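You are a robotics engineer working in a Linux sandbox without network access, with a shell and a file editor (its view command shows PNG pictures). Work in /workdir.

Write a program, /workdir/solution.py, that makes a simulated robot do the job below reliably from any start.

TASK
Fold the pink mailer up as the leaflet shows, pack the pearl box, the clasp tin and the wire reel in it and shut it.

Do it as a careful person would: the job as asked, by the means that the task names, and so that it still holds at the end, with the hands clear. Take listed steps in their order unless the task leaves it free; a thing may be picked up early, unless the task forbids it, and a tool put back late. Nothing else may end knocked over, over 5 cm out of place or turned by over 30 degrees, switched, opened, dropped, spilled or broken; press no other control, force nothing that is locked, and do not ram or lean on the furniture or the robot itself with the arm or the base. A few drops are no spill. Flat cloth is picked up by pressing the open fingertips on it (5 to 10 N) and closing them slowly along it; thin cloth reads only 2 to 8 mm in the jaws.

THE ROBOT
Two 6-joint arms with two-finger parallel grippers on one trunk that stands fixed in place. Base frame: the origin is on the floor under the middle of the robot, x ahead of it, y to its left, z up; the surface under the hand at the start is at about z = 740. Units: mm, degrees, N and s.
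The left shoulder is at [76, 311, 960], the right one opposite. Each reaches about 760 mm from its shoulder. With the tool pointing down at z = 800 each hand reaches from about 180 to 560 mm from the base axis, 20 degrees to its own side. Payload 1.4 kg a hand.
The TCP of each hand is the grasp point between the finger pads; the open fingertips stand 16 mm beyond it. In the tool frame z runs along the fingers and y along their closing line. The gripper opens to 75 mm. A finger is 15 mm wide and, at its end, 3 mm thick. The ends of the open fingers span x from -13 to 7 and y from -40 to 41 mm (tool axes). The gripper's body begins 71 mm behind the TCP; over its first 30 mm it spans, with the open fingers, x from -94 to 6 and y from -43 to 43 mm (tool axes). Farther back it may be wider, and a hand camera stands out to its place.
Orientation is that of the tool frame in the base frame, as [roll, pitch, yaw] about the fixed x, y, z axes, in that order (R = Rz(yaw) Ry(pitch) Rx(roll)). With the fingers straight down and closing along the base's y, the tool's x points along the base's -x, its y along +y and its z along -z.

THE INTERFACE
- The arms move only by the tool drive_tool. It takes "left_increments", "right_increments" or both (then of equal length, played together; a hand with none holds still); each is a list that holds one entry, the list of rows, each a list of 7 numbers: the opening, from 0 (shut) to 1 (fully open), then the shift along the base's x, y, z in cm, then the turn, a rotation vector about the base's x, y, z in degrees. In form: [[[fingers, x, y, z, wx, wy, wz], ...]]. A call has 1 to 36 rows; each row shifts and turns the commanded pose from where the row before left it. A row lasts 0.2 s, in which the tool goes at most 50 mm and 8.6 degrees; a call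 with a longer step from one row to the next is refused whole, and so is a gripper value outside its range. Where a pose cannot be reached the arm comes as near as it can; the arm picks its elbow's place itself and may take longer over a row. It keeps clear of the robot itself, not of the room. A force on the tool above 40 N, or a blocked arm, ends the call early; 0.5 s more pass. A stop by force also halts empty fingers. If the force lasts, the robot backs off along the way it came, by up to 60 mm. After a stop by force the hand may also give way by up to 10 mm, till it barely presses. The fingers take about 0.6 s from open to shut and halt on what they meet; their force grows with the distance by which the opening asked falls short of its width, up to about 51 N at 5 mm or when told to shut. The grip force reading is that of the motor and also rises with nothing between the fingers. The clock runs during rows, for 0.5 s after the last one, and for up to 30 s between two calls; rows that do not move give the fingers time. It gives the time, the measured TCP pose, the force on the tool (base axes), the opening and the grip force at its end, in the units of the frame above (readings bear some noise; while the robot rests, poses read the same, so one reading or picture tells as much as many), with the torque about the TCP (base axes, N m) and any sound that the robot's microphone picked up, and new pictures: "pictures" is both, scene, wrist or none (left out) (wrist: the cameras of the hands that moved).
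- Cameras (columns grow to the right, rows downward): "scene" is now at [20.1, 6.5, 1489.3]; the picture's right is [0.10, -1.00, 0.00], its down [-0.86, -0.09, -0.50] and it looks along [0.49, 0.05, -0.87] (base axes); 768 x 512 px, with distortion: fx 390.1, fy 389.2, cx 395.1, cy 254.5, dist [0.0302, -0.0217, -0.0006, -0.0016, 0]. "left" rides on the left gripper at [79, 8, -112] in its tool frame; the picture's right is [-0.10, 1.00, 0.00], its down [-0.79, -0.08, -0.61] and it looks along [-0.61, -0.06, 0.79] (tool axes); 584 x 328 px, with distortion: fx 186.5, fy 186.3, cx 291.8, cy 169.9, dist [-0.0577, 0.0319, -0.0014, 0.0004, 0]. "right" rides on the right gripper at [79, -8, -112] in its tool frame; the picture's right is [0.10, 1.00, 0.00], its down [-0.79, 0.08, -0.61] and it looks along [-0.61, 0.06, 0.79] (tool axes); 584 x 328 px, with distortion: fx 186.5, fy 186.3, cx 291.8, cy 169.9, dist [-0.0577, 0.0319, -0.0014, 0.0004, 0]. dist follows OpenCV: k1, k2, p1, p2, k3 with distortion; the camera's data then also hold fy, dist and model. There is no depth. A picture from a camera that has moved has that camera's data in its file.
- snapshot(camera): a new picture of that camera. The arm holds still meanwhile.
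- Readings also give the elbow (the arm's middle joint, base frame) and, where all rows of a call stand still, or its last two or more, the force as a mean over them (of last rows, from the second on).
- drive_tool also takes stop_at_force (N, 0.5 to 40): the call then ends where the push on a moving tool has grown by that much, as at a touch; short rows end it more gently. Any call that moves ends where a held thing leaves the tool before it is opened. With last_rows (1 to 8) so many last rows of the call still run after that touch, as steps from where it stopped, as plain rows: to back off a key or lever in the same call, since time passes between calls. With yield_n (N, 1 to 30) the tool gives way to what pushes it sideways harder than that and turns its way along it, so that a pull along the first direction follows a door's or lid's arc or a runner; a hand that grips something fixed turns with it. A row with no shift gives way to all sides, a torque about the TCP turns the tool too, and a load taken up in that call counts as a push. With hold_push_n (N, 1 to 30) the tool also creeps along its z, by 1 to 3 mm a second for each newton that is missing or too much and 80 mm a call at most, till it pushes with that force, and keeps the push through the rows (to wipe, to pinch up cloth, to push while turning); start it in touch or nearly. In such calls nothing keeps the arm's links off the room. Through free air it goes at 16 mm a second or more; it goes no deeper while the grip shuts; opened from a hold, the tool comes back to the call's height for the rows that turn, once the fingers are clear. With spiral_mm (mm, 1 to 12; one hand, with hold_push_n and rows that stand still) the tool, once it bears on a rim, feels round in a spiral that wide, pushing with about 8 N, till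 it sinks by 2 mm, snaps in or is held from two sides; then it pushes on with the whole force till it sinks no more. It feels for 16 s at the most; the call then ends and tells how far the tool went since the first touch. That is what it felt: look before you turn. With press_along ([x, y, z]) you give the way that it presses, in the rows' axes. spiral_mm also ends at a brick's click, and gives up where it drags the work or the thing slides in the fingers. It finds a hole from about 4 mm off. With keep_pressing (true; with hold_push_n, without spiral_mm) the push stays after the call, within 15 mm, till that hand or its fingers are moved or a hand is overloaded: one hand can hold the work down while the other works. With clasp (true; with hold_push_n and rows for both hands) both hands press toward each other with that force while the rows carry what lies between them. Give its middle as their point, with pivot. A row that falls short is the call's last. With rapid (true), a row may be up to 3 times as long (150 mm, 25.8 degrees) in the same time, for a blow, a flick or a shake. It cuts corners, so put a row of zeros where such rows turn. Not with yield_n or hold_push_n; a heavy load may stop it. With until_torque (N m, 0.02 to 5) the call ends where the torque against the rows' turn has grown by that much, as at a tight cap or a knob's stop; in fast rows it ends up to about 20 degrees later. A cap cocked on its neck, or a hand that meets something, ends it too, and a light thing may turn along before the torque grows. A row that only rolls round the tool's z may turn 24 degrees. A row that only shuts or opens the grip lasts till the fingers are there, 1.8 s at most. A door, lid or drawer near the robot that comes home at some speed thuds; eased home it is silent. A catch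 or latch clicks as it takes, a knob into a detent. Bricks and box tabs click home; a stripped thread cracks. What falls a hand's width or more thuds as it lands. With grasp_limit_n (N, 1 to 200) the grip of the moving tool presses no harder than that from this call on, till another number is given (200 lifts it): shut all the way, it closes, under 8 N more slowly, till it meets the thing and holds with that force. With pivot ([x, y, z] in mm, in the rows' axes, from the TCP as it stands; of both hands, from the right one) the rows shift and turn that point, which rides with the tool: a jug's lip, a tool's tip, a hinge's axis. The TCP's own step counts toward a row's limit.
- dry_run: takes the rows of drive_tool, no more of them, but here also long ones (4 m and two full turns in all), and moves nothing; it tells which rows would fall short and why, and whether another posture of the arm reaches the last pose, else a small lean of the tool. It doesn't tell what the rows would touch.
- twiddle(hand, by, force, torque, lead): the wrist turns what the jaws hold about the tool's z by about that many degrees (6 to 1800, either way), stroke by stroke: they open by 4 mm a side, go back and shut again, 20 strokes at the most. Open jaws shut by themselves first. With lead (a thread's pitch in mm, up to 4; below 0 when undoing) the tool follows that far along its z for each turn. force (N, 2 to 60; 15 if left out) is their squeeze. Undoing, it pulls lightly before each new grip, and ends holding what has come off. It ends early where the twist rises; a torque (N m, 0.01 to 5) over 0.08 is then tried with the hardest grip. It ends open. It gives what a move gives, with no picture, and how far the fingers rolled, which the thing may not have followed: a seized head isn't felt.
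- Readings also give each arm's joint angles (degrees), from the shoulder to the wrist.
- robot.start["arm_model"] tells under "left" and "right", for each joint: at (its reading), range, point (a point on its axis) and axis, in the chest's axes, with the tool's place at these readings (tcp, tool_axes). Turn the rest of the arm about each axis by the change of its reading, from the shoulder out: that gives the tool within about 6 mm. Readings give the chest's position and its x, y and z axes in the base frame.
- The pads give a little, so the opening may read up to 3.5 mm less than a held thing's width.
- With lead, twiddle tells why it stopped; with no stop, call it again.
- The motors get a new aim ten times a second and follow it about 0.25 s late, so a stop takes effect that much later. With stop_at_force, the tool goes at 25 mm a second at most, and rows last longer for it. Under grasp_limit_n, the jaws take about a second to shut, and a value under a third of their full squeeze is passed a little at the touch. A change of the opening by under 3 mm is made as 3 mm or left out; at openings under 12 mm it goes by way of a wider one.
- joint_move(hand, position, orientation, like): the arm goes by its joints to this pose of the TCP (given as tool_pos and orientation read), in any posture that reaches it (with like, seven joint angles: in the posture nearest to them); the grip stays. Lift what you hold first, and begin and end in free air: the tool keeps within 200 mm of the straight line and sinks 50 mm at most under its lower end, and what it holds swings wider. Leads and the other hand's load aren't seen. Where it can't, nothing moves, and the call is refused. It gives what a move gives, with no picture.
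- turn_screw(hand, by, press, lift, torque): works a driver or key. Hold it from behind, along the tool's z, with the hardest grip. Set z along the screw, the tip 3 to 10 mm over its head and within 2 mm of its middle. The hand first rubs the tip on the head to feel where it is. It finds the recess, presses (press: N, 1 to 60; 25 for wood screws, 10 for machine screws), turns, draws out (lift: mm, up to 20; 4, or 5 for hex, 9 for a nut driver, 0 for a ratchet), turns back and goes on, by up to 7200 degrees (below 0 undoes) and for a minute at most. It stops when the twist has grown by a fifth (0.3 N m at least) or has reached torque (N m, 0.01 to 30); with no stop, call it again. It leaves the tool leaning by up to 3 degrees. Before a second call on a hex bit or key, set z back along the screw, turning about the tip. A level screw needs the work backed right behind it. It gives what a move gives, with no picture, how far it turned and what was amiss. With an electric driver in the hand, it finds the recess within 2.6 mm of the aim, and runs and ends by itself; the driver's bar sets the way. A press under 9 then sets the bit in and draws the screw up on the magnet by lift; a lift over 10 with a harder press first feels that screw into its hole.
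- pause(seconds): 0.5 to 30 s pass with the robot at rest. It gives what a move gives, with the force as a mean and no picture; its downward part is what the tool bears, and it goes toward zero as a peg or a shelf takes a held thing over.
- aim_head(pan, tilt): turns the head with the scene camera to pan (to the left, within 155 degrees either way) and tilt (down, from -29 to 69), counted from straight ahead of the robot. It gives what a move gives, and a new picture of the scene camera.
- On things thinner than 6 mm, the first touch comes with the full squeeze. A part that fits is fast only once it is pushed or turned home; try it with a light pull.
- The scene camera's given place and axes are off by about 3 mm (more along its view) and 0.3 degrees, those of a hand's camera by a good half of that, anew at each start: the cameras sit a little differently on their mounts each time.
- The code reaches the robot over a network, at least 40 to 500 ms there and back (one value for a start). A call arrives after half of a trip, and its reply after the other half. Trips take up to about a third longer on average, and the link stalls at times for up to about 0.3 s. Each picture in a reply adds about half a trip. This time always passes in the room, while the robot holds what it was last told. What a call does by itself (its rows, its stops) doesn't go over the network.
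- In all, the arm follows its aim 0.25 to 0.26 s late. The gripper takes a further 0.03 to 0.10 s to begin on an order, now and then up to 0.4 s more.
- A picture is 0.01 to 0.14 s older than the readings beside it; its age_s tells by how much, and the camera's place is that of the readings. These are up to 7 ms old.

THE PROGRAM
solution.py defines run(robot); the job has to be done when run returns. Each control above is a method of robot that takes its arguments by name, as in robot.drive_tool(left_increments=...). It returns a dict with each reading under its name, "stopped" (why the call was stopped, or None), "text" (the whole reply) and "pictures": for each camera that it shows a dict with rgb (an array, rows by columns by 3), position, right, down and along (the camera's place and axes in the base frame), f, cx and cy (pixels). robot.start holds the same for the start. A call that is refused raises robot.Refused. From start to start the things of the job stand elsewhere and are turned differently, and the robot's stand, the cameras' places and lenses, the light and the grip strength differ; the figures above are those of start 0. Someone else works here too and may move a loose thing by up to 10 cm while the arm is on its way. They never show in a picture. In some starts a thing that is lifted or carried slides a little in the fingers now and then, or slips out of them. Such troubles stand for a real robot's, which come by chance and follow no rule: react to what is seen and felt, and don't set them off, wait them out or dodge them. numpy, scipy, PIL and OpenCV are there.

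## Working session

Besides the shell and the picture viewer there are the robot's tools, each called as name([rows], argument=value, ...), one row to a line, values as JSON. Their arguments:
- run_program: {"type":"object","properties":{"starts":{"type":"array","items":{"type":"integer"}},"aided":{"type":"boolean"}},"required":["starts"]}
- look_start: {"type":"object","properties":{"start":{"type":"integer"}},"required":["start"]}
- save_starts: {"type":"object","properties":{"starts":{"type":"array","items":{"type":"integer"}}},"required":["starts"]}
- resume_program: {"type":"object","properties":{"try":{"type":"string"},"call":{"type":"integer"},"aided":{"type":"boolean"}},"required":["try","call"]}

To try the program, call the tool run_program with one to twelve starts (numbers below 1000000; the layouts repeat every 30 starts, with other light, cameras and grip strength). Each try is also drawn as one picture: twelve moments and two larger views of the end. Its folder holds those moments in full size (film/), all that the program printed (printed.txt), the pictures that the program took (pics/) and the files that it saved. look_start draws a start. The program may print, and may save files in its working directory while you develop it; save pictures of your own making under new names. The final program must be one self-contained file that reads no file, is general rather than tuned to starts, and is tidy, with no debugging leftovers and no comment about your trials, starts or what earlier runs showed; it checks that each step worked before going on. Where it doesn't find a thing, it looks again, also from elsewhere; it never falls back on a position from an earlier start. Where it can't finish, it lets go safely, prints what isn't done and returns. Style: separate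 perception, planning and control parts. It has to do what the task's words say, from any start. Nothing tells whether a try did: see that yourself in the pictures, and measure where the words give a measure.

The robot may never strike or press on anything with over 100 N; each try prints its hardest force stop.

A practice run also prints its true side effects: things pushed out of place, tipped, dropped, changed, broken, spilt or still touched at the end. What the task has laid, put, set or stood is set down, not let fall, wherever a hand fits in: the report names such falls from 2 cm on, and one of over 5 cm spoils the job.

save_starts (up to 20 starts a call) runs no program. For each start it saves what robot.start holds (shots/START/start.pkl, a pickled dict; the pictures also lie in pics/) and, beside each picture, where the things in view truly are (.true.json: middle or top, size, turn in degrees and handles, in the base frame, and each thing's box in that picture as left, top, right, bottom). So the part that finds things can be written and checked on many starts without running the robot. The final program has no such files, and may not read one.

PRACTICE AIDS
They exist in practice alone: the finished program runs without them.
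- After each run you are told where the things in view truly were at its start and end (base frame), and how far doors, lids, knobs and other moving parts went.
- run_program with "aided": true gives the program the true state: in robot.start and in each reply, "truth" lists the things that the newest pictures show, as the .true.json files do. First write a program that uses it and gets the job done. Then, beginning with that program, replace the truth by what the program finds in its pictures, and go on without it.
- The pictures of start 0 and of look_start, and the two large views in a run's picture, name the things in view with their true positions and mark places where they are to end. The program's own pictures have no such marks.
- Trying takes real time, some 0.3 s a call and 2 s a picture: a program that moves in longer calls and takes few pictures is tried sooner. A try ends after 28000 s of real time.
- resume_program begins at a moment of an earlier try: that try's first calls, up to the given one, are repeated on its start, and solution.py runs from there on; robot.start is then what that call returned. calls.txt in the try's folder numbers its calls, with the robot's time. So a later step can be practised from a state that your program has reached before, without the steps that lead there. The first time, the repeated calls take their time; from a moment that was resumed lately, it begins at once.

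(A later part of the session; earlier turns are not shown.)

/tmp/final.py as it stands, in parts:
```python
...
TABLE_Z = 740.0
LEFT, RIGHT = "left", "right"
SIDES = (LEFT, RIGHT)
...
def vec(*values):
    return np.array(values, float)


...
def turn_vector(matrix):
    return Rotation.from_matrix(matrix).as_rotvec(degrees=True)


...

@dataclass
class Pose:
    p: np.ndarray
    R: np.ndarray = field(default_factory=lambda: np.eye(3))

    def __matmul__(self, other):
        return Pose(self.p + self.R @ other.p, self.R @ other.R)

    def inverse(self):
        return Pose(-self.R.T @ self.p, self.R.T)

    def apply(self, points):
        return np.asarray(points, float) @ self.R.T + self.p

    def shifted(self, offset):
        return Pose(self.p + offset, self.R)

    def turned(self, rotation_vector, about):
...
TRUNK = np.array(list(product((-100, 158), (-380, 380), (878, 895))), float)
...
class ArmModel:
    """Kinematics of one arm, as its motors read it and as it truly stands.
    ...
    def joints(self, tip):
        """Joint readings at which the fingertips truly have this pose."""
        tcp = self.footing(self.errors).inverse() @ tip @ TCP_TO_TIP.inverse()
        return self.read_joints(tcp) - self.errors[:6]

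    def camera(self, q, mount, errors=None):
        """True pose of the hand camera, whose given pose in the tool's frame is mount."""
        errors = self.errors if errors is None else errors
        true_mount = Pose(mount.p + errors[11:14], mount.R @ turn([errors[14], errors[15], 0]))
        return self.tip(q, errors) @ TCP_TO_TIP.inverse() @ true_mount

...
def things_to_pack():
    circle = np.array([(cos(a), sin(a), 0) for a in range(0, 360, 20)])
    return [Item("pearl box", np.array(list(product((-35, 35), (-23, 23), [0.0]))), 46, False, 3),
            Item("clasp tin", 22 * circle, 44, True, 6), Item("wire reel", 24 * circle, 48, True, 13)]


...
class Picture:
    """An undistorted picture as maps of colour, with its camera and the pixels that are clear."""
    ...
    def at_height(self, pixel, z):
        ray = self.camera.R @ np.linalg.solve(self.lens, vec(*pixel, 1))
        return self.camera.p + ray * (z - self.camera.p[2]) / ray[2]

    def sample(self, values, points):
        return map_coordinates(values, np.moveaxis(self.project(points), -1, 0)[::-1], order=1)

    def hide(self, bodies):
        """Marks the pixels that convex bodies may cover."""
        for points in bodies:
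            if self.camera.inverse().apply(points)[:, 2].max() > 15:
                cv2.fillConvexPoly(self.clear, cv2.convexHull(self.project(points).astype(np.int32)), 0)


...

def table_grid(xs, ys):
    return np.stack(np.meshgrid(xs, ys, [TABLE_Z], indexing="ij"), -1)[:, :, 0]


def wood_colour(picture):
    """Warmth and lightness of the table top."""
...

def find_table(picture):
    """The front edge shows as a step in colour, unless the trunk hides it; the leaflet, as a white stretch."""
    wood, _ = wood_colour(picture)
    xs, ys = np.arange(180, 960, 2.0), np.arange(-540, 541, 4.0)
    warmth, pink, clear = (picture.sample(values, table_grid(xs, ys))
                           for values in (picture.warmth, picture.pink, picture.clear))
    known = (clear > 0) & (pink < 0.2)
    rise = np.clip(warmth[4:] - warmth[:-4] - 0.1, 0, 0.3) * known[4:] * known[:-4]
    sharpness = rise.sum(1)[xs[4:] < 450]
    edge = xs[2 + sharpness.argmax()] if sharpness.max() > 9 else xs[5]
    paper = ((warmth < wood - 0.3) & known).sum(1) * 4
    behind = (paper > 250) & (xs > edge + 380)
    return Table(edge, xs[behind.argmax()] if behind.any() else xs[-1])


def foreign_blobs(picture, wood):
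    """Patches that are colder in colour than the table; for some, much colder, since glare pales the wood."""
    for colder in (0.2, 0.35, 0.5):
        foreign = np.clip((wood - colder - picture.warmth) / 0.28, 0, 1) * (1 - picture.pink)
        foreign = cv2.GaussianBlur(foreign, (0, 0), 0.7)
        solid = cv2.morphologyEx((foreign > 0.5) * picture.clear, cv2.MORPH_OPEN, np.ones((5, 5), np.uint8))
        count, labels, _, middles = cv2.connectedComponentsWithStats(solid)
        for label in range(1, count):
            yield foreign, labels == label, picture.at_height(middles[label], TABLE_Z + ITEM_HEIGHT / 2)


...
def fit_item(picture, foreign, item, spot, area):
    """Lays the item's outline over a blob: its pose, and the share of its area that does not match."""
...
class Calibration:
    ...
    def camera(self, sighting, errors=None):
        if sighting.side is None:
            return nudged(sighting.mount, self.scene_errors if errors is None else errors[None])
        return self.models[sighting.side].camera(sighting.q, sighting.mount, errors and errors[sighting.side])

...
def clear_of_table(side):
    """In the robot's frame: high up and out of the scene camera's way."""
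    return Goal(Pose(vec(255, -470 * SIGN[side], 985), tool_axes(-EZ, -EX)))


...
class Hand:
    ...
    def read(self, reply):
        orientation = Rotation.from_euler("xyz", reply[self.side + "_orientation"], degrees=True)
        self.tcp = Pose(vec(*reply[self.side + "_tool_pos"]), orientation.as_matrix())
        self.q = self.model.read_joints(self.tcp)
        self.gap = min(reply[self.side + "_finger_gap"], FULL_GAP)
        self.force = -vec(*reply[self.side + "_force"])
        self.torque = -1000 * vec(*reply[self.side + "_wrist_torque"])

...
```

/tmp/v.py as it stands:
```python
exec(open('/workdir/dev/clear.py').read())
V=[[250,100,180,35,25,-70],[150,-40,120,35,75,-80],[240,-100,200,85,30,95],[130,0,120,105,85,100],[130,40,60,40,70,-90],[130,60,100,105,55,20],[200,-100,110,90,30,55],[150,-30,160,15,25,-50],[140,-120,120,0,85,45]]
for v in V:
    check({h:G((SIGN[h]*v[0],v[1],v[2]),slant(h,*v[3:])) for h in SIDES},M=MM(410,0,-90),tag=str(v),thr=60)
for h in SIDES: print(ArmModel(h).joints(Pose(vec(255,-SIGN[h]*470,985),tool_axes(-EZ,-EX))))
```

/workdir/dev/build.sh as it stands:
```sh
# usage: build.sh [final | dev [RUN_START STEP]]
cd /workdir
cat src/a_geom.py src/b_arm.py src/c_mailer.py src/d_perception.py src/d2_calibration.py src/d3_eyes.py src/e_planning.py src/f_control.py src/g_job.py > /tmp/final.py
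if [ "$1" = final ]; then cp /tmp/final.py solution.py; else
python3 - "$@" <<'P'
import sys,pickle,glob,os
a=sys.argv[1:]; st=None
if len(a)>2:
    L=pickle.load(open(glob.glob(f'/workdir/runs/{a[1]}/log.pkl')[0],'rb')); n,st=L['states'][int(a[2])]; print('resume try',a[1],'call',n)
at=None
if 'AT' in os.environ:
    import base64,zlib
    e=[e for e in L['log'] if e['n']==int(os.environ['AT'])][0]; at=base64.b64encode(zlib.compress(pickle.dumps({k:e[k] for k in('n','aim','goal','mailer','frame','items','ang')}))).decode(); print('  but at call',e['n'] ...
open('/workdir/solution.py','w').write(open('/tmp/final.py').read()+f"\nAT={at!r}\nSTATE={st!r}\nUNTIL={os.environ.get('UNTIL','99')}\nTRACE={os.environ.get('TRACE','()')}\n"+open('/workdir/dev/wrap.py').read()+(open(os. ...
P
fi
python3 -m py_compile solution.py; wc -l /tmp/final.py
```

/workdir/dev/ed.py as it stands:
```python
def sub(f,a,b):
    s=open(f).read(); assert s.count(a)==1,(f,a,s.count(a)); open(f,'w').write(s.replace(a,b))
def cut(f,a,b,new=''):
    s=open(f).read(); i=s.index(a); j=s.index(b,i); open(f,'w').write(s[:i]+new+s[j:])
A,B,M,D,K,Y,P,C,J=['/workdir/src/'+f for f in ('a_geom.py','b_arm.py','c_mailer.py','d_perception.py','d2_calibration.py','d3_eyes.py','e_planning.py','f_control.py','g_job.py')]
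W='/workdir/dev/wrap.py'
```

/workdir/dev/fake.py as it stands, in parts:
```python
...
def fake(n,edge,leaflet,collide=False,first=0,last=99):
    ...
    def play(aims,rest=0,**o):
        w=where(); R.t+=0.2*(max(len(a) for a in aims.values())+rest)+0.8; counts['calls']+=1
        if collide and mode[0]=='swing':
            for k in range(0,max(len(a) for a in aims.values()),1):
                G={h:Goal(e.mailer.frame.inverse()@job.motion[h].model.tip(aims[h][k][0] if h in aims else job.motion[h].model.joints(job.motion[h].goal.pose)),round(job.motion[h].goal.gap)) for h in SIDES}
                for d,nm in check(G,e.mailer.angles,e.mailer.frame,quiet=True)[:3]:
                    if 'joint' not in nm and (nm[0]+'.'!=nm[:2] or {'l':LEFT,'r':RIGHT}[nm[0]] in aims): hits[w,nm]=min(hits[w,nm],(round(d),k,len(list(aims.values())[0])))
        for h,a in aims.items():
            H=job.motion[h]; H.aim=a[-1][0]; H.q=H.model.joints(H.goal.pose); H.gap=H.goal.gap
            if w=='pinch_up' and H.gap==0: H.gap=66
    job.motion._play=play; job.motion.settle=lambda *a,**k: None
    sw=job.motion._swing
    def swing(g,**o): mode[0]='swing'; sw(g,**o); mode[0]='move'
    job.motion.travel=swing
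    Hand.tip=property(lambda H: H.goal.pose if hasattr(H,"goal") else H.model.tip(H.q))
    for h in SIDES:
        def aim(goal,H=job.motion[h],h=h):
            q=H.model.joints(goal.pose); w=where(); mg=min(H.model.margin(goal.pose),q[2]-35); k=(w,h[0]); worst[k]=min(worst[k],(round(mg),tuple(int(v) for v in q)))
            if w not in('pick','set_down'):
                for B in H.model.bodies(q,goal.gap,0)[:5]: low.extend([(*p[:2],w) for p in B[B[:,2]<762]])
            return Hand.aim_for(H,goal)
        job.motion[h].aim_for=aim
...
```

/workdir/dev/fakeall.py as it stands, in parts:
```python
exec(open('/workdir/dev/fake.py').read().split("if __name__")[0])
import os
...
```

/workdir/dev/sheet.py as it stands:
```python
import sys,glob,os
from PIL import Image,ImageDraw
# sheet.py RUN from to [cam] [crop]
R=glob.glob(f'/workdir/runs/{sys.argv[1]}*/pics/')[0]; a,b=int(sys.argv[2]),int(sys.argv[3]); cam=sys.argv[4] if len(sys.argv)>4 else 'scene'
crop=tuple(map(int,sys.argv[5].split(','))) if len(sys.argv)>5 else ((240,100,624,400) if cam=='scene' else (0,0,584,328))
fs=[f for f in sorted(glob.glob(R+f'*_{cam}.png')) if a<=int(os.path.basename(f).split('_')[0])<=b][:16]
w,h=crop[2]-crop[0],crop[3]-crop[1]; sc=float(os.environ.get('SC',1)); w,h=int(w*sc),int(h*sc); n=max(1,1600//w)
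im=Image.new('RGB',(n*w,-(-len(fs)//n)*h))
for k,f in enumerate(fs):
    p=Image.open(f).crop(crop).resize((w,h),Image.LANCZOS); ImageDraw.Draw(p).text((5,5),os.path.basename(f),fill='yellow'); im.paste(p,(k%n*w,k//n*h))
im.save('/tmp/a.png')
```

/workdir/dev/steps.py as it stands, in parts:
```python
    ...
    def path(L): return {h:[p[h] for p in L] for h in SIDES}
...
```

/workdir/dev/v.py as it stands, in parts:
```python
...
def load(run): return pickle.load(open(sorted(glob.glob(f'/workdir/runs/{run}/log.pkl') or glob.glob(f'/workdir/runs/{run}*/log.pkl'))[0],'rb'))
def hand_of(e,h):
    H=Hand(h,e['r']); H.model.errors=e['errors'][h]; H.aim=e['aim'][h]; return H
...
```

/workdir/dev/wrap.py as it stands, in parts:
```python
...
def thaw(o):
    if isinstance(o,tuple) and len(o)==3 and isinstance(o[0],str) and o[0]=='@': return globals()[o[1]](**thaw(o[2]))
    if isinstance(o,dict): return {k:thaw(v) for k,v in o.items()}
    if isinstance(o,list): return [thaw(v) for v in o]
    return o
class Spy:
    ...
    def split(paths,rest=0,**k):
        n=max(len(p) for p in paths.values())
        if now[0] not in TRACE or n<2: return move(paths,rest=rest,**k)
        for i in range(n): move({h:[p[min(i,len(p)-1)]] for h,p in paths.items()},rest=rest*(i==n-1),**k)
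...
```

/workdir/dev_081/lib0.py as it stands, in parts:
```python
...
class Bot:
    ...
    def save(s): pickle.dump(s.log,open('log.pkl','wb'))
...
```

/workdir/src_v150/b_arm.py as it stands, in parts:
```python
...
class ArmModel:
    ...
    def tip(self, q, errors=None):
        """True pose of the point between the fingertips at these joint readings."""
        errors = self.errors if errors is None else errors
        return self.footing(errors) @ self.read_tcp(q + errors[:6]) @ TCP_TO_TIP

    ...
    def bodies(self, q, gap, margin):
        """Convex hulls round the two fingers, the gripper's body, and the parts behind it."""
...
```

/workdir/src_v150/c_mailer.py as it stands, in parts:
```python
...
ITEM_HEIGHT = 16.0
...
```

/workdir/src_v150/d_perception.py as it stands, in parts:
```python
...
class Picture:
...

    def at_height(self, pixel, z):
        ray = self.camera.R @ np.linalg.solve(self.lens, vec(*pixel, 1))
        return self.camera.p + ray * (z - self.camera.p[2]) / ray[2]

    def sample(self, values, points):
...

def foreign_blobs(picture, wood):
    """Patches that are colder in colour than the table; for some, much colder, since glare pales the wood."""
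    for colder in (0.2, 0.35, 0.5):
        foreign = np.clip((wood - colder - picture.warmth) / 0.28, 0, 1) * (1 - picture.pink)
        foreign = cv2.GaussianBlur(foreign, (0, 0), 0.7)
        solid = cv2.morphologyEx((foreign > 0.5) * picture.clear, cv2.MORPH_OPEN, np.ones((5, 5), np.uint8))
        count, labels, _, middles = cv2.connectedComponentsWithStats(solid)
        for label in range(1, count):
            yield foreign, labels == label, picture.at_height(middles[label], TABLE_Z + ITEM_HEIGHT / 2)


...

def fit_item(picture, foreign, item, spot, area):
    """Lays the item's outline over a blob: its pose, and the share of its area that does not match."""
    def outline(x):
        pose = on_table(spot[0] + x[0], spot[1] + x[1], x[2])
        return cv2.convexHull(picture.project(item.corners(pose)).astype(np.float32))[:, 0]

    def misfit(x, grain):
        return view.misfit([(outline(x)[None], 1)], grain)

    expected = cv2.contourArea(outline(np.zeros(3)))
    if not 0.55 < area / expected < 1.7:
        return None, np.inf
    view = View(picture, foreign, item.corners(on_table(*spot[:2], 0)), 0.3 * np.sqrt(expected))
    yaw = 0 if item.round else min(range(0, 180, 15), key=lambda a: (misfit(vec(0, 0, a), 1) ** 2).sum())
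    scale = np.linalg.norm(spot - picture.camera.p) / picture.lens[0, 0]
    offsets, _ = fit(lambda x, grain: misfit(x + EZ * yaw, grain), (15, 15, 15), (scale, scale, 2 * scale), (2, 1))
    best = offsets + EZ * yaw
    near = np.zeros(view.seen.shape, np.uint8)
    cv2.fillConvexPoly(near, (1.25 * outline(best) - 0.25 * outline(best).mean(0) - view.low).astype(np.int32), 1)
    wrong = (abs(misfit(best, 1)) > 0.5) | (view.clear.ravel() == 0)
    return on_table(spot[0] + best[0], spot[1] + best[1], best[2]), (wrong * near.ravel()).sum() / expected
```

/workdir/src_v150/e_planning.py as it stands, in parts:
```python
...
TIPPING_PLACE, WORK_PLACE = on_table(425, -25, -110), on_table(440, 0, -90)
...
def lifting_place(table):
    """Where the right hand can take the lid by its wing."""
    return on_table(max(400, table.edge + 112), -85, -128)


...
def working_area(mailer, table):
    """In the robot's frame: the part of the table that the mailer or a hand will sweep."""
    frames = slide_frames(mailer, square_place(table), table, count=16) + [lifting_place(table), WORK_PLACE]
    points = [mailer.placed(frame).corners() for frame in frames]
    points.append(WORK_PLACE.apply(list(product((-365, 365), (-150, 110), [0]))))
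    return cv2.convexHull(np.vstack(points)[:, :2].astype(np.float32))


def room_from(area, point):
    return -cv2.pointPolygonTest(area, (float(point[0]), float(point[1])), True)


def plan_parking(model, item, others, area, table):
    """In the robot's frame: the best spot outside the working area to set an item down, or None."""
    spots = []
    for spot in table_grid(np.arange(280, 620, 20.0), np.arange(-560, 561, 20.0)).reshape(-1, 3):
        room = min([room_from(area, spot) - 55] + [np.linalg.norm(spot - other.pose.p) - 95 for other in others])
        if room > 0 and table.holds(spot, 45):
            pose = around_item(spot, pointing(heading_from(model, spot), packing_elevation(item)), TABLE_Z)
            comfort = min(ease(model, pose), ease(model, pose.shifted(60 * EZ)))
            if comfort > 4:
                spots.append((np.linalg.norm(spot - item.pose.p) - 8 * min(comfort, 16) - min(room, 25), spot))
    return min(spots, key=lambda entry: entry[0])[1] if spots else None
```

```bash
cd /workdir; cat > dev/edges.py <<'E'
import sys,glob,json,os,re
exec(open('/tmp/final.py').read())
from PIL import Image,ImageDraw
def shot(f):
    j=json.load(open(f[:-4]+'.json')); j['rgb']=np.array(Image.open(f).convert('RGB')); j.setdefault('f',j.get('fx')); return j
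def first_pics():
    out={}
    for d in sorted(glob.glob('/workdir/runs/*_start*')):
        s=int(d.split('start')[1]); fs=sorted(glob.glob(d+'/pics/00[2-9]_scene.png'))
        if int(os.path.basename(d)[:3])>=100 and fs and os.path.exists(d+'/pics/000_scene.png') and len(glob.glob(d+'/pics/00[4-9]_left.png'))>1 and os.path.exists(d+'/pics/001_scene.png'): out.setdefault(s,fs[0])
    return out
if __name__=='__main__':
    P=first_pics(); lay={}
    for s,f in P.items(): lay.setdefault(s%30,(s,f))
    print(sorted(lay), len(P))
    im=Image.new('RGB',(1600,6*160))
    for k,(l,(s,f)) in enumerate(sorted(lay.items())):
        sh=shot(f); p=Picture(sh); rgb=cv2.undistort(sh['rgb'],p.lens,vec(*sh['dist']))
        g=table_grid(np.arange(940,150,-5.0),np.arange(800,-800,-5.0))
        o=np.stack([p.sample(rgb[...,c],g) for c in range(3)],-1); a=Image.fromarray(o); d=ImageDraw.Draw(a); d.text((3,3),f'{l} ({s})',fill='yellow')
        for y in (-500,500,600): d.line([((800-y)/5,0),((800-y)/5,158)],fill='cyan')
        im.paste(a,(k%5*320,k//5*160))
    im.save('/tmp/a.png')
E
python3 dev/edges.py
```

```text
[0, 1, 2, 3, 4, 5, 6, 7, 8, 9, 10, 11, 12, 13, 14, 15, 16, 17, 18, 19, 20, 21, 22, 23, 24, 25, 26, 27, 28, 29] 62
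```

View /tmp/a.png

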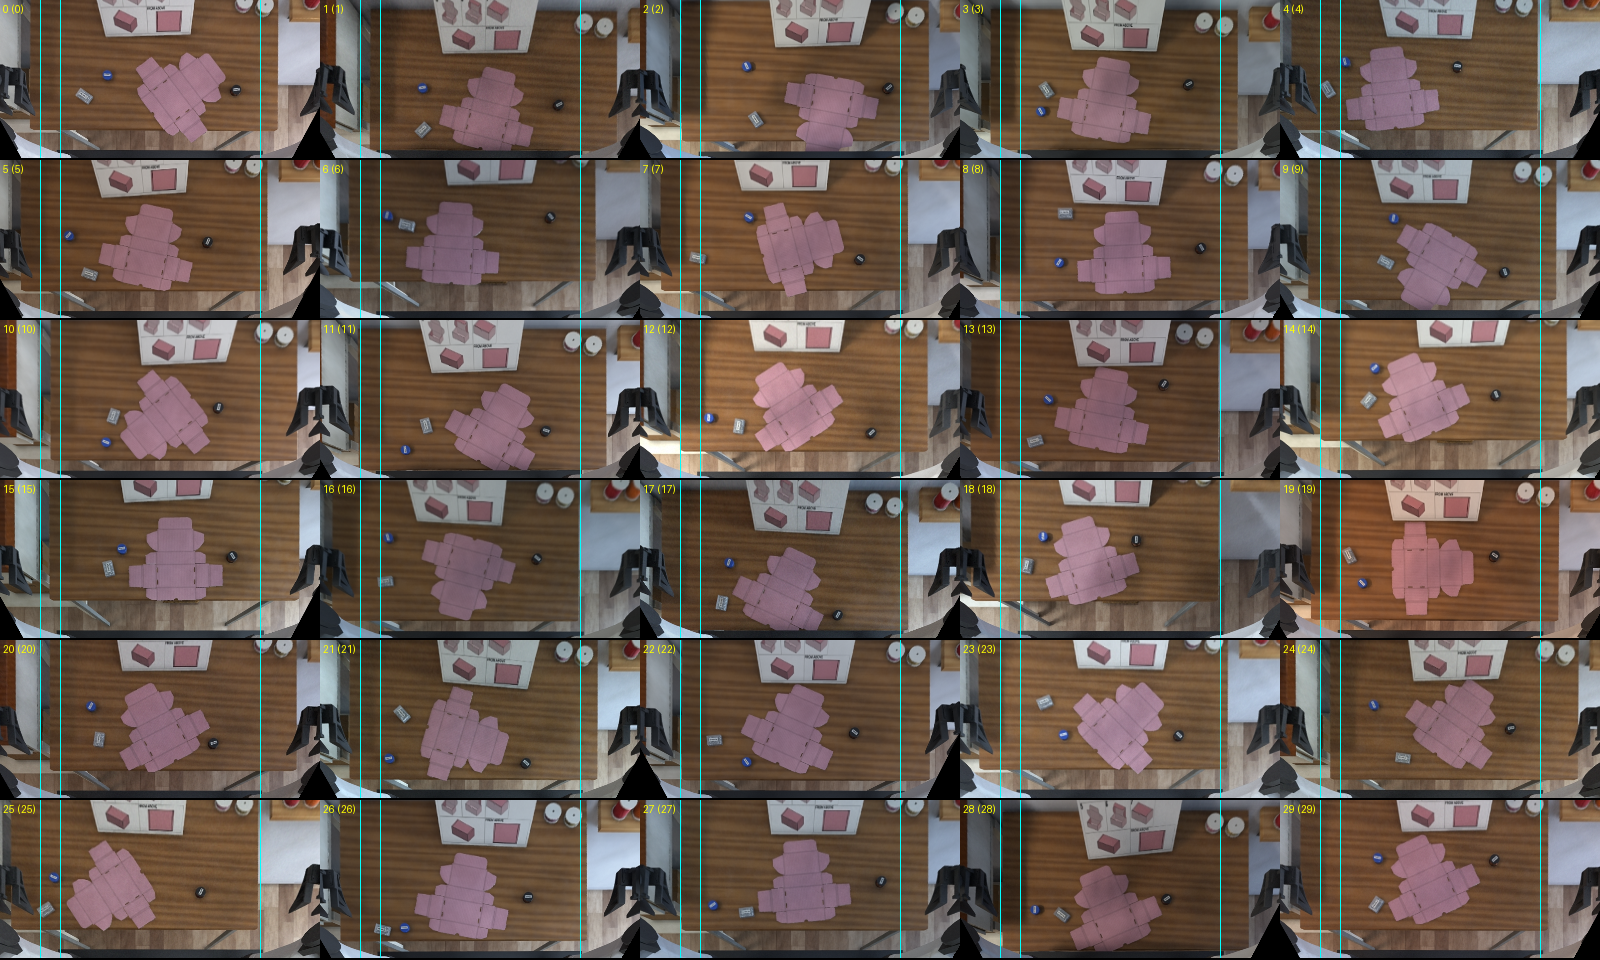

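```bash
cd /workdir; sed -n '/def bodies/,$p' src/b_arm.py; python3 - <<'E'
import sys; sys.argv=['x']
exec(open('/workdir/dev/v.py').read().split("if __name__")[0])
L=load('153_start85')
for e in L['log']:
    if 160<=e['n']<=166 or 184<=e['n']<=188:
        H=hand_of(e,RIGHT); F=thaw(e['frame']); g=thaw(e['goal'][RIGHT])
        B=H.model.bodies(H.q,H.gap,0)
        lows=[F.inverse().apply(b[b[:,2].argmin()]) for b in B[:5]]
        print(e['n'],'twist',np.round(F.R.T@turn_vector(g.pose.R@H.tip.R.T),1).tolist(),'aim-q',np.round(H.aim-H.q,1).tolist(),*lows, 'q',H.q)
E
python3 dev/sheet.py 151_start78 231 260 right; ls runs/151_start78/film runs/151_start85/film
```

```text
    def bodies(self, q, gap, margin):
        """Convex hulls round the two fingers, the gripper's body, and the parts behind it."""
        points, axes, _ = self.chain(q + self.errors[:6])
        _, shoulder, elbow, wrist, knuckle, _ = self.footing(self.errors).apply(points)
        hand = [padded([(x, side * (gap / 2 + y), z) for y, x, z in
                        ((0, 4, 0), (0, -5, 0), (3, 4, 0), (3, -5, 0), (0, 4, -87), (0, -88, -87),
                         (19, 4, -87), (19, -88, -87))], margin) for side in (-1, 1)]
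        hand += [padded(list(product((-97, 3), (-46, 46), (-117, -87))), margin),
                 padded([(-47, 0, -130), (-47, 0, -215)], 34 + margin),
                 padded([(0, 0, -150), (76, -8 * self.sign, -138)], 24 + margin)]
        swing_motor = knuckle - self.sign * axes[4] * 85
        return [self.tip(q).apply(part) for part in hand] + [
            padded(ends, radius + margin) for ends, radius in
            (((knuckle, swing_motor), 40), ((knuckle, wrist), 48), ((wrist, elbow), 58), ((elbow, shoulder), 58))]

    def margin(self, tip):
        """Degrees that the joints have left to their limits at this pose."""
        q = self.joints(tip)
        return min((q - JOINT_LOW).min(), (JOINT_HIGH - q).min())

    def jacobian(self, q, point):
        """Shift of a point on the tool (mm) and turn of the tool per degree of each joint."""
        points, axes, _ = self.chain(q)
        return np.vstack([np.radians(np.cross(axes, point - points)).T, axes.T])

    def wind_up(self, q, force, point):
        """How far the soft joints must be aimed past q to exert this force at this point."""
        return np.degrees(self.jacobian(q, point)[:3].T @ force) / JOINT_STIFFNESS


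160 twist [-0.5, -0.4, 0.2] aim-q [0.2, 0.5, -0.2, 0.1, 0.1, 0.2] [167. 195.  70.] [149. 194.  93.] [225. 311.  78.] [239. 270. 116.] [268. 234. 147.] q [-23.  61.  66.  71.  39. -10.]
161 twist [-0.1, -0.1, 0.1] aim-q [0.2, 0.6, -0.3, -0.3, 0.0, 0.2] [163. 193.  13.] [145. 193.  36.] [221. 309.  21.] [235. 269.  59.] [263. 234.  90.] q [-22.  68.  66.  64.  39.  -9.]
162 twist [-0.6, -0.2, 0.2] aim-q [0.3, 0.9, -0.6, 0.3, 0.1, 0.2] [162. 195.  12.] [145. 194.  35.] [221. 310.  21.] [235. 270.  59.] [263. 234.  90.] q [-22.  68.  66.  63.  39.  -9.]
163 twist [0.3, -0.1, -0.2] aim-q [0.3, 0.2, 0.2, -0.2, 0.2, 0.4] [162. 192.  10.] [144. 192.  32.] [219. 309.  16.] [234. 268.  55.] [262. 234.  86.] q [-22.  69.  65.  64.  39.  -9.]
164 twist [0.6, 0.3, -0.1] aim-q [0.0, -0.5, 0.4, -0.1, 0.1, 0.2] [161. 190.   8.] [144. 191.  30.] [219. 307.  14.] [233. 267.  53.] [261. 232.  85.] q [-22.  69.  65.  64.  39.  -9.]
165 twist [0.5, 1.0, -0.2] aim-q [0.7, -0.2, 0.2, -1.3, -0.6, 1.2] [128. 191.   6.] [110. 191.  28.] [186. 307.  13.] [199. 267.  52.] [227. 232.  84.] q [-18.  70.  64.  59.  39.  -2.]
166 twist [0.6, 1.1, -0.1] aim-q [0.7, -0.1, 0.3, -1.3, -0.7, 0.9] [120. 191.  16.] [118. 191.  18.] [186. 307.  13.] [199. 267.  52.] [227. 233.  84.] q [-18.  70.  64.  59.  39.  -2.]
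184 twist [-0.4, -0.3, 0.2] aim-q [0.2, 0.8, -0.6, -0.0, -0.1, 0.2] [167. 193.  70.] [150. 193.  93.] [226. 310.  77.] [241. 269. 115.] [270. 234. 145.] q [-23.  62.  65.  72.  38. -11.]
185 twist [-0.1, -0.1, 0.0] aim-q [0.3, 0.3, -0.0, -0.6, -0.1, 0.6] [164. 193.  11.] [147. 193.  34.] [222. 310.  17.] [237. 269.  56.] [266. 234.  86.] q [-22.  70.  64.  65.  38. -11.]
186 twist [-0.3, -0.1, -0.0] aim-q [0.2, 0.3, -0.0, -0.2, -0.0, 0.4] [161. 193.  11.] [144. 193.  34.] [219. 310.  17.] [234. 269.  55.] [263. 234.  86.] q [-22.  70.  64.  64.  38. -10.]
187 twist [-0.4, -0.5, -0.1] aim-q [0.2, 0.9, 0.1, -0.7, 0.3, 0.5] [120. 194.  13.] [103. 194.  36.] [178. 310.  19.] [193. 269.  57.] [223. 234.  87.] q [-17.  70.  63.  59.  37.  -2.]
188 twist [-1.0, -2.1, -0.6] aim-q [0.2, 0.7, 0.2, -0.8, 1.4, 1.9] [112. 194.  24.] [109. 194.  28.] [176. 311.  20.] [192. 270.  57.] [223. 235.  86.] q [-17.  70.  63.  59.  35.  -4.]
runs/151_start78/film:
00_0s.png
01_177s.png
02_484s.png
03_811s.png
04_956s.png
05_1108s.png
06_1261s.png
07_1420s.png
08_1538s.png
09_1620s.png
10_1636s.png
11_1658s.png

runs/151_start85/film:
00_0s.png
01_36s.png
02_95s.png
03_128s.png
04_176s.png
05_236s.png
06_370s.png
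07_410s.png
08_479s.png
09_535s.png
10_636s.png
11_687s.png
```

```bash
cd /workdir; cat dev/fakeall.py; cat > dev/low.py <<'E'
s=open('/workdir/dev/fake.py').read().split("if __name__")[0].replace("low.extend([(*p[:2],w) for p in B[B[:,2]<762]])","low.extend([(*p,w) for p in dense(B) if p[2]<772])")
exec(s)
def dense(B): 
    if B[:,2].min()>772: return []
    return np.vstack([(1-t)*B[:,None]+t*B[None] for t in (0,.25,.5)]).reshape(-1,3)[::3]
for n,edge,leaf in ((8,240,690),(18,340,815)):
    r=fake(n,edge,leaf); print(edge,r['err'],r['parks'])
    for w in dict.fromkeys(p[3] for p in r['low']):
        P=np.array([p[:3] for p in r['low'] if p[3]==w])
        for sg in (1,-1):
            Q=P[P[:,1]*sg>300]
            if len(Q): print(' ',w,Q.min(0),Q.max(0),'far',Q[abs(Q[:,1]).argmax()])
E
python3 dev/low.py
```

```text
exec(open('/workdir/dev/fake.py').read().split("if __name__")[0])
import os
if not os.path.exists('/workdir/dev/tables.json'):
    T={}
    for s in range(30):
        st=pickle.load(open(f'/workdir/shots/{s}/start.pkl','rb')); j=Job(Robot(s)); t=find_table(j.eyes.sight('scene',st).picture); T[s]=(round(t.edge),round(t.leaflet))
    json.dump(T,open('/workdir/dev/tables.json','w'))
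T=json.load(open('/workdir/dev/tables.json'))
for s in (map(int,sys.argv[2:]) if sys.argv[2:] else range(30)):
    r=fake(s,*T[str(s)],False,last=int(sys.argv[1])); m=LAY[s]['pink mailer']
    print(s,T[str(s)],[int(v) for v in m['centre'][:2]],m['yaw'],r['err'],r['counts']['drags'],r['parks'],[(k,v[0]) for k,v in r['worst'].items() if v[0]<5],flush=True)Traceback (most recent call last):
  File "/workdir/dev/low.py", line 7, in <module>
    r=fake(n,edge,leaf); print(edge,r['err'],r['parks'])
  File "<string>", line 59, in fake
  File "<string>", line 1876, in clear_space
  File "<string>", line 1866, in park
  File "<string>", line 1819, in pick
  File "<string>", line 1546, in move
  File "<string>", line 42, in aim
AttributeError: 'numpy.ndarray' object has no attribute 'model'
```

```bash
cd /workdir; sed -i 's/def aim(goal,H=job.motion\[h\],h=h):/def aim(goal,trim=0.0,H=job.motion[h],h=h):/; s/return Hand.aim_for(H,goal)/return Hand.aim_for(H,goal,trim)/' dev/fake.py; python3 dev/low.py; cat dev/tables.json
```

```text
{"0": [290, 762], "1": [190, 662], "2": [240, 712], "3": [190, 662], "4": [290, 762], "5": [290, 762], "6": [340, 812], "7": [290, 762], "8": [240, 712], "9": [240, 712], "10": [240, 712], "11": [190, 662], "12": [290, 762], "13": [240, 712], "14": [340, 812], "15": [340, 812], "16": [240, 712], "17": [240, 712], "18": [340, 812], "19": [240, 712], "20": [290, 762], "21": [240, 712], "22": [240, 712], "23": [290, 762], "24": [240, 712], "25": [290, 762], "26": [240, 712], "27": [290, 762], "28": [190, 662], "29": [290, 762]}Traceback (most recent call last):
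  File "/workdir/dev/low.py", line 7, in <module>
    r=fake(n,edge,leaf); print(edge,r['err'],r['parks'])
  File "<string>", line 59, in fake
  File "<string>", line 2020, in fold_back_wall
  File "<string>", line 1750, in work
  File "<string>", line 1742, in attempt
  File "<string>", line 2044, in lift_back_wall
  File "<string>", line 1500, in wait
  File "<string>", line 1495, in _read
  File "<string>", line 1439, in read
TypeError: 'NoneType' object is not subscriptable
```

```bash
cd /workdir; python3 - <<'E'
exec(open('/workdir/dev/ed.py').read())
sub('/workdir/dev/fake.py',"job.motion._play=play; ","job.motion.wait=lambda s: setattr(job.motion,'clicks',2); job.motion._play=play; ")
sub('/workdir/dev/fake.py',"if w=='pinch_up' and H.gap==0: H.gap=66","if w in('pinch_up','seat_pinch'): H.gap=68\n            if w in('lower_wings_in','lift_back_wall') and H.gap==0: H.gap=2")
E
python3 dev/low.py
```

```text
bash: 22657 Killed                     python3 dev/low.py
```

```bash
cd /workdir; python3 - <<'E'
s=open('/workdir/dev/low.py').read()
s=s.replace("    return np.vstack([(1-t)*B[:,None]+t*B[None] for t in (0,.25,.5)]).reshape(-1,3)[::3]","""    if abs(B[:,1]).max()<300: return []
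    from scipy.spatial import ConvexHull
    B=B[ConvexHull(B).vertices]; lo,hi=B[B[:,2]<772],B[B[:,2]>=772]
    P=np.vstack([lo]+[a+(hi-a)*((771.9-a[2])/(hi[:,2]-a[2]))[:,None] for a in lo])
    return P[cv2.convexHull(P[:,:2].astype(np.float32),returnPoints=False)[:,0]]""")
open('/workdir/dev/low.py','w').write(s)
E
timeout 500 python3 dev/low.py
```

```text
240  [('pearl', 600, 400), ('clasp', 420, 440), ('wire ', 500, -440)]
  seat_pinch [ 423. -329.  735.] [ 474. -301.  772.] far [ 458. -329.  772.]
  pinch_up [ 451. -314.  738.] [ 475. -300.  772.] far [ 469. -314.  772.]
  lift_back_wall [ 414. -475.  748.] [ 541. -300.  772.] far [ 501. -475.  766.]
  tip_back_wall [ 544. -310.  772.] [ 544. -310.  772.] far [ 544. -310.  772.]
  roll_side [403. 301. 752.] [509. 387. 772.] far [501. 387. 767.]
  roll_side [ 403. -387.  752.] [ 509. -301.  772.] far [ 501. -387.  767.]
340  [('clasp', 400, 440), ('wire ', 560, -420)]
  seat_pinch [ 475. -329.  735.] [ 526. -301.  772.] far [ 510. -329.  772.]
  pinch_up [ 503. -314.  738.] [ 527. -300.  772.] far [ 521. -314.  772.]
  lift_back_wall [ 466. -475.  748.] [ 593. -300.  772.] far [ 553. -475.  766.]
  tip_back_wall [ 544. -310.  772.] [ 544. -310.  772.] far [ 544. -310.  772.]
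  roll_side [403. 301. 752.] [509. 387. 772.] far [501. 387. 767.]
  roll_side [ 403. -387.  752.] [ 509. -301.  772.] far [ 501. -387.  767.]
```

```bash
cd /workdir; python3 - <<'E'
exec(open('/workdir/dev/ed.py').read())
cut(D,"@dataclass\nclass Table:","def table_grid",'''@dataclass
class Table:
    """The free part of the table: from its front edge to the foot of the leaflet, and between its ends."""
    edge: float
    leaflet: float
    right: float
    left: float

    def holds(self, point, margin=0.0):
        return (self.edge + margin < point[0] < self.leaflet - margin
                and self.right + margin < point[1] < self.left - margin)

    def outline(self):
        return table_grid([self.edge, self.leaflet], [self.right, self.left]).reshape(-1, 3)


''')
cut(D,"def find_table(picture):","def foreign_blobs",'''def table_colours(picture, xs, ys):
    """The warmth of a grid on the table, and where the table is not covered."""
    warmth, pink, clear = (picture.sample(values, table_grid(xs, ys))
                           for values in (picture.warmth, picture.pink, picture.clear))
    return warmth, (clear > 0) & (pink < 0.2)


def edge_along(places, warmth, known, default):
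    """Of places that lead onto the table, the one where the colour most sharply turns to that of wood."""
    sharpness = (np.clip(warmth[4:] - warmth[:-4] - 0.1, 0, 0.3) * known[4:] * known[:-4]).sum(1)
    return places[2 + sharpness.argmax()] if sharpness.max() > 9 else default


def find_table(picture):
    """The edges show as steps in colour, unless the robot hides them; the leaflet, as a white stretch."""
    xs, ys = np.arange(180, 960, 2.0), np.arange(-540, 541, 4.0)
    warmth, known = table_colours(picture, xs, ys)
    edge = edge_along(xs, warmth[xs < 450], known[xs < 450], xs[5])
    paper = ((warmth < wood_colour(picture)[0] - 0.3) & known).sum(1) * 4
    behind = (paper > 250) & (xs > edge + 380)
    leaflet = xs[behind.argmax()] if behind.any() else xs[-1]
    ends = [edge_along(inward, *(grid.T for grid in table_colours(picture, np.arange(edge, leaflet, 2.0), inward)),
                       inward[5]) for inward in (np.arange(-790, -400, 2.0), np.arange(790, 400, -2.0))]
    return Table(edge, leaflet, *ends)


''')
E
sh dev/build.sh dev; cat > /tmp/t.py <<'E'
exec(open('/workdir/dev/edges.py').read().split("if __name__")[0])
import collections
R=collections.defaultdict(list)
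for s,f in first_pics().items():
    p=Picture(shot(f)); p.hide([TRUNK])
    for h in SIDES:
        m=ArmModel(h); p.hide(m.bodies(m.joints(clear_of_table(h).pose),75,8))
    t=find_table(p); R[s%30].append(tuple(int(v) for v in (t.edge,t.leaflet,t.right,t.left)))
for l in sorted(R): print(l,*R[l])
E
python3 /tmp/t.py
```

```text
2361 /tmp/final.py
0 (290, 762, -586, 650) (288, 762, -584, 658)
1 (190, 676, -680, 552) (190, 668, -678, 550)
2 (236, 712, -642, 592) (240, 718, -640, 598)
3 (190, 690, -586, 648) (190, 682, -570, 652)
4 (292, 750, -484, 744) (290, 750, -482, 750)
5 (286, 766, -534, 698) (288, 770, -536, 698)
6 (336, 820, -574, 656) (332, 820, -588, 646)
7 (290, 788, -536, 698) (288, 784, -536, 694)
8 (240, 720, -636, 604) (244, 728, -640, 600)
9 (242, 726, -578, 662) (240, 718, -576, 652) (240, 722, -582, 654)
10 (240, 724, -682, 550) (236, 722, -690, 544)
11 (190, 684, -628, 610) (190, 680, -638, 598)
12 (284, 784, -634, 602) (288, 786, -642, 596)
13 (236, 712, -488, 746) (236, 714, -490, 754)
14 (340, 808, -632, 602) (338, 808, -630, 606) (332, 800, -636, 598)
15 (340, 840, -692, 554) (340, 834, -680, 556)
16 (238, 722, -490, 738) (240, 724, -488, 740) (236, 726, -490, 746)
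17 (190, 680, -538, 694) (190, 676, -540, 688)
18 (336, 810, -488, 746) (334, 808, -488, 746)
19 (240, 738, -590, 644) (238, 732, -592, 642)
20 (288, 788, -680, 552) (290, 790, -694, 546)
21 (244, 716, -584, 654) (240, 712, -580, 660)
22 (240, 724, -646, 592) (242, 728, -634, 606)
23 (296, 796, -534, 708) (292, 788, -534, 702)
24 (244, 742, -686, 552) (244, 744, -692, 548)
25 (294, 772, -486, 746) (290, 768, -488, 744) (290, 766, -480, 748)
26 (238, 714, -532, 700) (238, 714, -532, 698)
27 (290, 768, -636, 594) (288, 770, -628, 610)
28 (190, 666, -640, 588)
29 (290, 786, -536, 700)
```

```bash
cd /workdir; python3 - <<'E'
exec(open('/workdir/dev/ed.py').read())
cut(D,"    def holds(self, point, margin=0.0):","def table_grid",'''    def room(self, points):
        """How far inside the free part points are."""
        x, y = points[..., 0], points[..., 1]
        return np.min([x - self.edge, self.leaflet - x, y - self.right, self.left - y], axis=0)


''')
sub(D,'''    def at_height(self, pixel, z):
        ray = self.camera.R @ np.linalg.solve(self.lens, vec(*pixel, 1))
        return self.camera.p + ray * (z - self.camera.p[2]) / ray[2]
''','''    def at_height(self, pixels, z):
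        """Where the rays through pixels come down to a height; rays that do not, end far away."""
        rays = np.insert(pixels, 2, 1, axis=-1) @ (self.camera.R @ np.linalg.inv(self.lens)).T
        return self.camera.p + rays * (z - self.camera.p[2]) / np.minimum(rays[..., 2:], -0.001)
''')
cut(D,"def foreign_blobs(","def fit_item",'''def foreign_blobs(picture, wood, within):
    """Patches that are colder in colour than the table; for some, much colder, since glare pales the wood."""
    for colder in (0.2, 0.35, 0.5):
        foreign = np.clip((wood - colder - picture.warmth) / 0.28, 0, 1) * (1 - picture.pink) * within
        foreign = cv2.GaussianBlur(foreign, (0, 0), 0.7)
        solid = cv2.morphologyEx((foreign > 0.5) * picture.clear, cv2.MORPH_OPEN, np.ones((5, 5), np.uint8))
        count, labels, _, middles = cv2.connectedComponentsWithStats(solid)
        for label in range(1, count):
            yield foreign, labels == label, picture.at_height(middles[label], TABLE_Z + ITEM_HEIGHT / 2)


def find_items(picture, items, table):
    """Poses of those items that the picture shows, by their names.

    An item at an edge merges with what lies beyond, so more and more is cut off while one is missing.
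    """
    room = table.room(picture.at_height(np.indices(picture.clear.shape)[::-1].transpose(1, 2, 0), TABLE_Z))
    poses = {}
    for rim in (-np.inf, -10, -2, 6, 14):
        missing = [item for item in items if item.name not in poses]
        if missing:
            poses.update(match_items(picture, missing, table, room > rim))
    return poses


def match_items(picture, items, table, within):
    """Tells the items apart by colour and size, within a part of the picture."""
    wood, wood_light = wood_colour(picture)
    best = {}
    for foreign, blob, spot in foreign_blobs(picture, wood, within):
        if table.room(spot) < -10:
            continue
        blue = np.percentile(picture.warmth[blob], 30) < wood - 1.1
        dark = np.percentile(picture.light[blob], 30) < wood_light - 0.1
        name = "clasp tin" if blue else "wire reel" if dark else "pearl box"
        for item in (i for i in items if i.name == name):
            pose, error = fit_item(picture, foreign, item, spot, blob.sum())
            if error < best.get(name, (None, 0.3))[1]:
                best[name] = pose, error
    return {name: pose for name, (pose, _) in best.items()}


''')
sub(P,'''        room = min([room_from(area, spot) - 55] + [np.linalg.norm(spot - other.pose.p) - 95 for other in others])
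        if room > 0 and table.holds(spot, 45):
''','''        room = min(room_from(area, spot) - 55, table.room(spot) - 42,
                   *(np.linalg.norm(spot - other.pose.p) - 95 for other in others))
        if room > 0:
''')
sub(P,'''    points.append(WORK_PLACE.apply(list(product((-365, 365), (-150, 110), [0]))))
''','''    points.append(WORK_PLACE.apply(list(product((-365, 365), (-150, 110), [0]))))
    points.append(lifting_place(table).apply([(245, 225, 0), (230, 315, 0)]))
''')
E
grep -n "holds(\|at_height" src/*.py; sed -n '/^# ---- Items/,/^def working_area/p' src/e_planning.py; sed -n '/^class Item/,$p' src/c_mailer.py; cat dev/items.py | head -30
```

```text
src/d_perception.py:30:    def at_height(self, pixels, z):
src/d_perception.py:171:    spot = picture.at_height(middles[1 + stats[1:, cv2.CC_STAT_AREA].argmax()], TABLE_Z + middle[2])
src/d_perception.py:276:            yield foreign, labels == label, picture.at_height(middles[label], TABLE_Z + ITEM_HEIGHT / 2)
src/d_perception.py:284:    room = table.room(picture.at_height(np.indices(picture.clear.shape)[::-1].transpose(1, 2, 0), TABLE_Z))
src/g_job.py:133:    def holds(self, side, item):
src/g_job.py:137:        if not self.holds(side, item):
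src/g_job.py:158:            if self.holds(side, item):
class Item:
    """A thing to be packed, the width at which it is gripped, and where it lies.

    Its colour reaches from its top down to the height `coloured_from`.
    """
    name: str
    footprint: np.ndarray
    width: float
    round: bool
    coloured_from: float
    pose: Pose = None

    def corners(self, pose=None):
        return (pose or self.pose).apply(np.vstack([self.footprint + EZ * z
                                                    for z in (self.coloured_from, ITEM_HEIGHT)]))


def things_to_pack():
    circle = np.array([(cos(a), sin(a), 0) for a in range(0, 360, 20)])
    return [Item("pearl box", np.array(list(product((-35, 35), (-23, 23), [0.0]))), 46, False, 3),
            Item("clasp tin", 22 * circle, 44, True, 6), Item("wire reel", 24 * circle, 48, True, 13)]


exec(open('/workdir/dev/v.py').read().split("if __name__")[0])
a=sys.argv; L=load(a[1])['log']; prev=None
for e in L:
    if not int(a[2])<=e['n']<=int(a[3]): continue
    o=f"{e['n']} {e['where'][:9]} {e['call'][:4]} {' '.join(e['r']['pictures'])}"
    if 'left_tool_pos' in e['r']:
        for h in SIDES:
            if h[0] in a[4]: H=hand_of(e,h); o+=f" {h[0]}{H.tip.p} e{H.tip.p-thaw(e['goal'][h]).pose.p} g{H.gap:.0f}"
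    if e['r']['pictures']:
        o+=' true '+' '.join(f"{x['name'][:5]}{[round(v) for v in x['centre']]}{x['yaw']:.0f}" for x in things(e['r']) if 'pink' not in x['name'] and 'centre' in x)
    I=' '.join(f"{i.name[:5]}{i.pose.p[:2]}{yaw_of(i.pose):.0f}" for i in thaw(e['items']) if i.pose)
    if I!=prev: print('   believed',I); prev=I
    import re; print(re.sub(r'\s+',' ',o).replace('[ ','[').replace('.','').replace('-0','0'))
```

```bash
cd /workdir; sed -n '/^def packing_hands/,/^def working_area/p;/^def packing_elevation/,/^def packing_hands/p' src/e_planning.py | head -90; sh dev/build.sh dev; cat > /tmp/t.py <<'E'
exec(open('/workdir/dev/edges.py').read().split("if __name__")[0])
import time
np.set_printoptions(precision=0,suppress=True)
R='/workdir/runs/151_start78/pics/'
T=find_table(Picture(shot(R+'004_scene.png'))); print(T)
for n in ('713_right','714_scene','717_scene','718_left','719_right','721_scene','726_scene','728_right','732_scene','346_scene'):
    p=Picture(shot(R+n+'.png')); t=time.time(); r=find_items(p,things_to_pack(),T); print(n,{k:v.p[:2] for k,v in r.items()},round(time.time()-t,2))
E
python3 /tmp/t.py
```

```text
def packing_elevation(item):
    return 74 if item.round else 57


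def plan_grasp(model, item, elevations=(90, 82, 74, 66, 57, 50, 45), leans=(0, -6, 6, -12, 12)):
    """The easiest grasp of an item as it lies, or None. The jaws square up a box that is askew."""
    if item.round:
        turns = [(heading_from(model, item.pose.p) + by, 0.05 * abs(by)) for by in range(-90, 91, 30)]
    else:
        turns = [(yaw_of(item.pose) + end + by, 0.9 * abs(by)) for end in (0, 180) for by in range(-24, 25, 12)]
    grasps = []
    for (heading, cost), elevation, lean in product(turns, elevations, leans):
        axes = turn(lean * vec(cos(heading), sin(heading), 0)) @ pointing(heading, elevation)
        pose = around_item(item.pose.p, axes, TABLE_Z + 0.45 * abs(lean))
        room = 8 + min(ease(model, pose), ease(model, pose.shifted(60 * EZ)))
        if room > 0:
            cost += 2 * abs(lean) + 0.1 * abs(elevation - 70) + 2 * max(0, 15 - room)
            grasps.append(Grasp(pose, elevation, cost))
    return min(grasps, key=lambda grasp: grasp.cost, default=None)


def plan_packing_grasp(model, item):
    """A grasp that leaves the item level when the hand reaches into the box."""
    return plan_grasp(model, item, [packing_elevation(item)], [0])


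def packing_hands(items):
def packing_hands(items):
    """The round things go to one end of the box each, and the other one between them."""
    round_ones = sorted((item for item in items if item.round), key=lambda item: -item.pose.p[1])
    return {**{item.name: LEFT if item.pose.p[1] > 0 else RIGHT for item in items},
            **{item.name: side for item, side in zip(round_ones, SIDES)}}


def packing_way(side, item):
    """The way into the box, past the standing lid, down to the item's place."""
    if item.round:
        axes = turn(EX * 11) @ slant(side, 90, packing_elevation(item))
        place = around_item((SIGN[side] * (item.width / 2 + 29), 2), axes, CARD + 4.4)
    else:
        place = around_item((0, 5), slant(side, 0, packing_elevation(item)), CARD)
    return [Goal(place).shifted(SIGN[side] * outward - place.p[0] * (outward > 0), y, z) for outward, y, z in
            ((250, -40, 60), (160, -35, 85), (0, -25, 85), (0, -6, 55), (0, 0, 18), (0, 0, 1))]


def working_area(mailer, table):
2376 /tmp/final.py
Table(edge=np.float64(184.0), leaflet=np.float64(808.0), right=np.float64(-488.0), left=np.float64(746.0))
713_right {} 0.05
714_scene {'wire reel': array([507., 496.]), 'pearl box': array([435.,  -1.]), 'clasp tin': array([442.,  55.])} 0.12
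717_scene {'pearl box': array([435.,  -1.]), 'clasp tin': array([441.,  55.])} 0.18
718_left {'wire reel': array([702., 662.]), 'pearl box': array([302., 626.])} 0.15
719_right {'pearl box': array([438.,  28.]), 'wire reel': array([ 765., -462.])} 0.11
721_scene {'wire reel': array([507., 498.]), 'pearl box': array([435.,  -1.]), 'clasp tin': array([442.,  55.])} 0.12
726_scene {'clasp tin': array([441.,  53.]), 'pearl box': array([435.,  -3.])} 0.17
728_right {'pearl box': array([438.,  27.]), 'wire reel': array([ 530., -485.])} 0.1
732_scene {'pearl box': array([437.,  -0.]), 'clasp tin': array([444.,  56.])} 0.27
346_scene {'pearl box': array([504., 459.]), 'clasp tin': array([400., 435.])} 0.17
```

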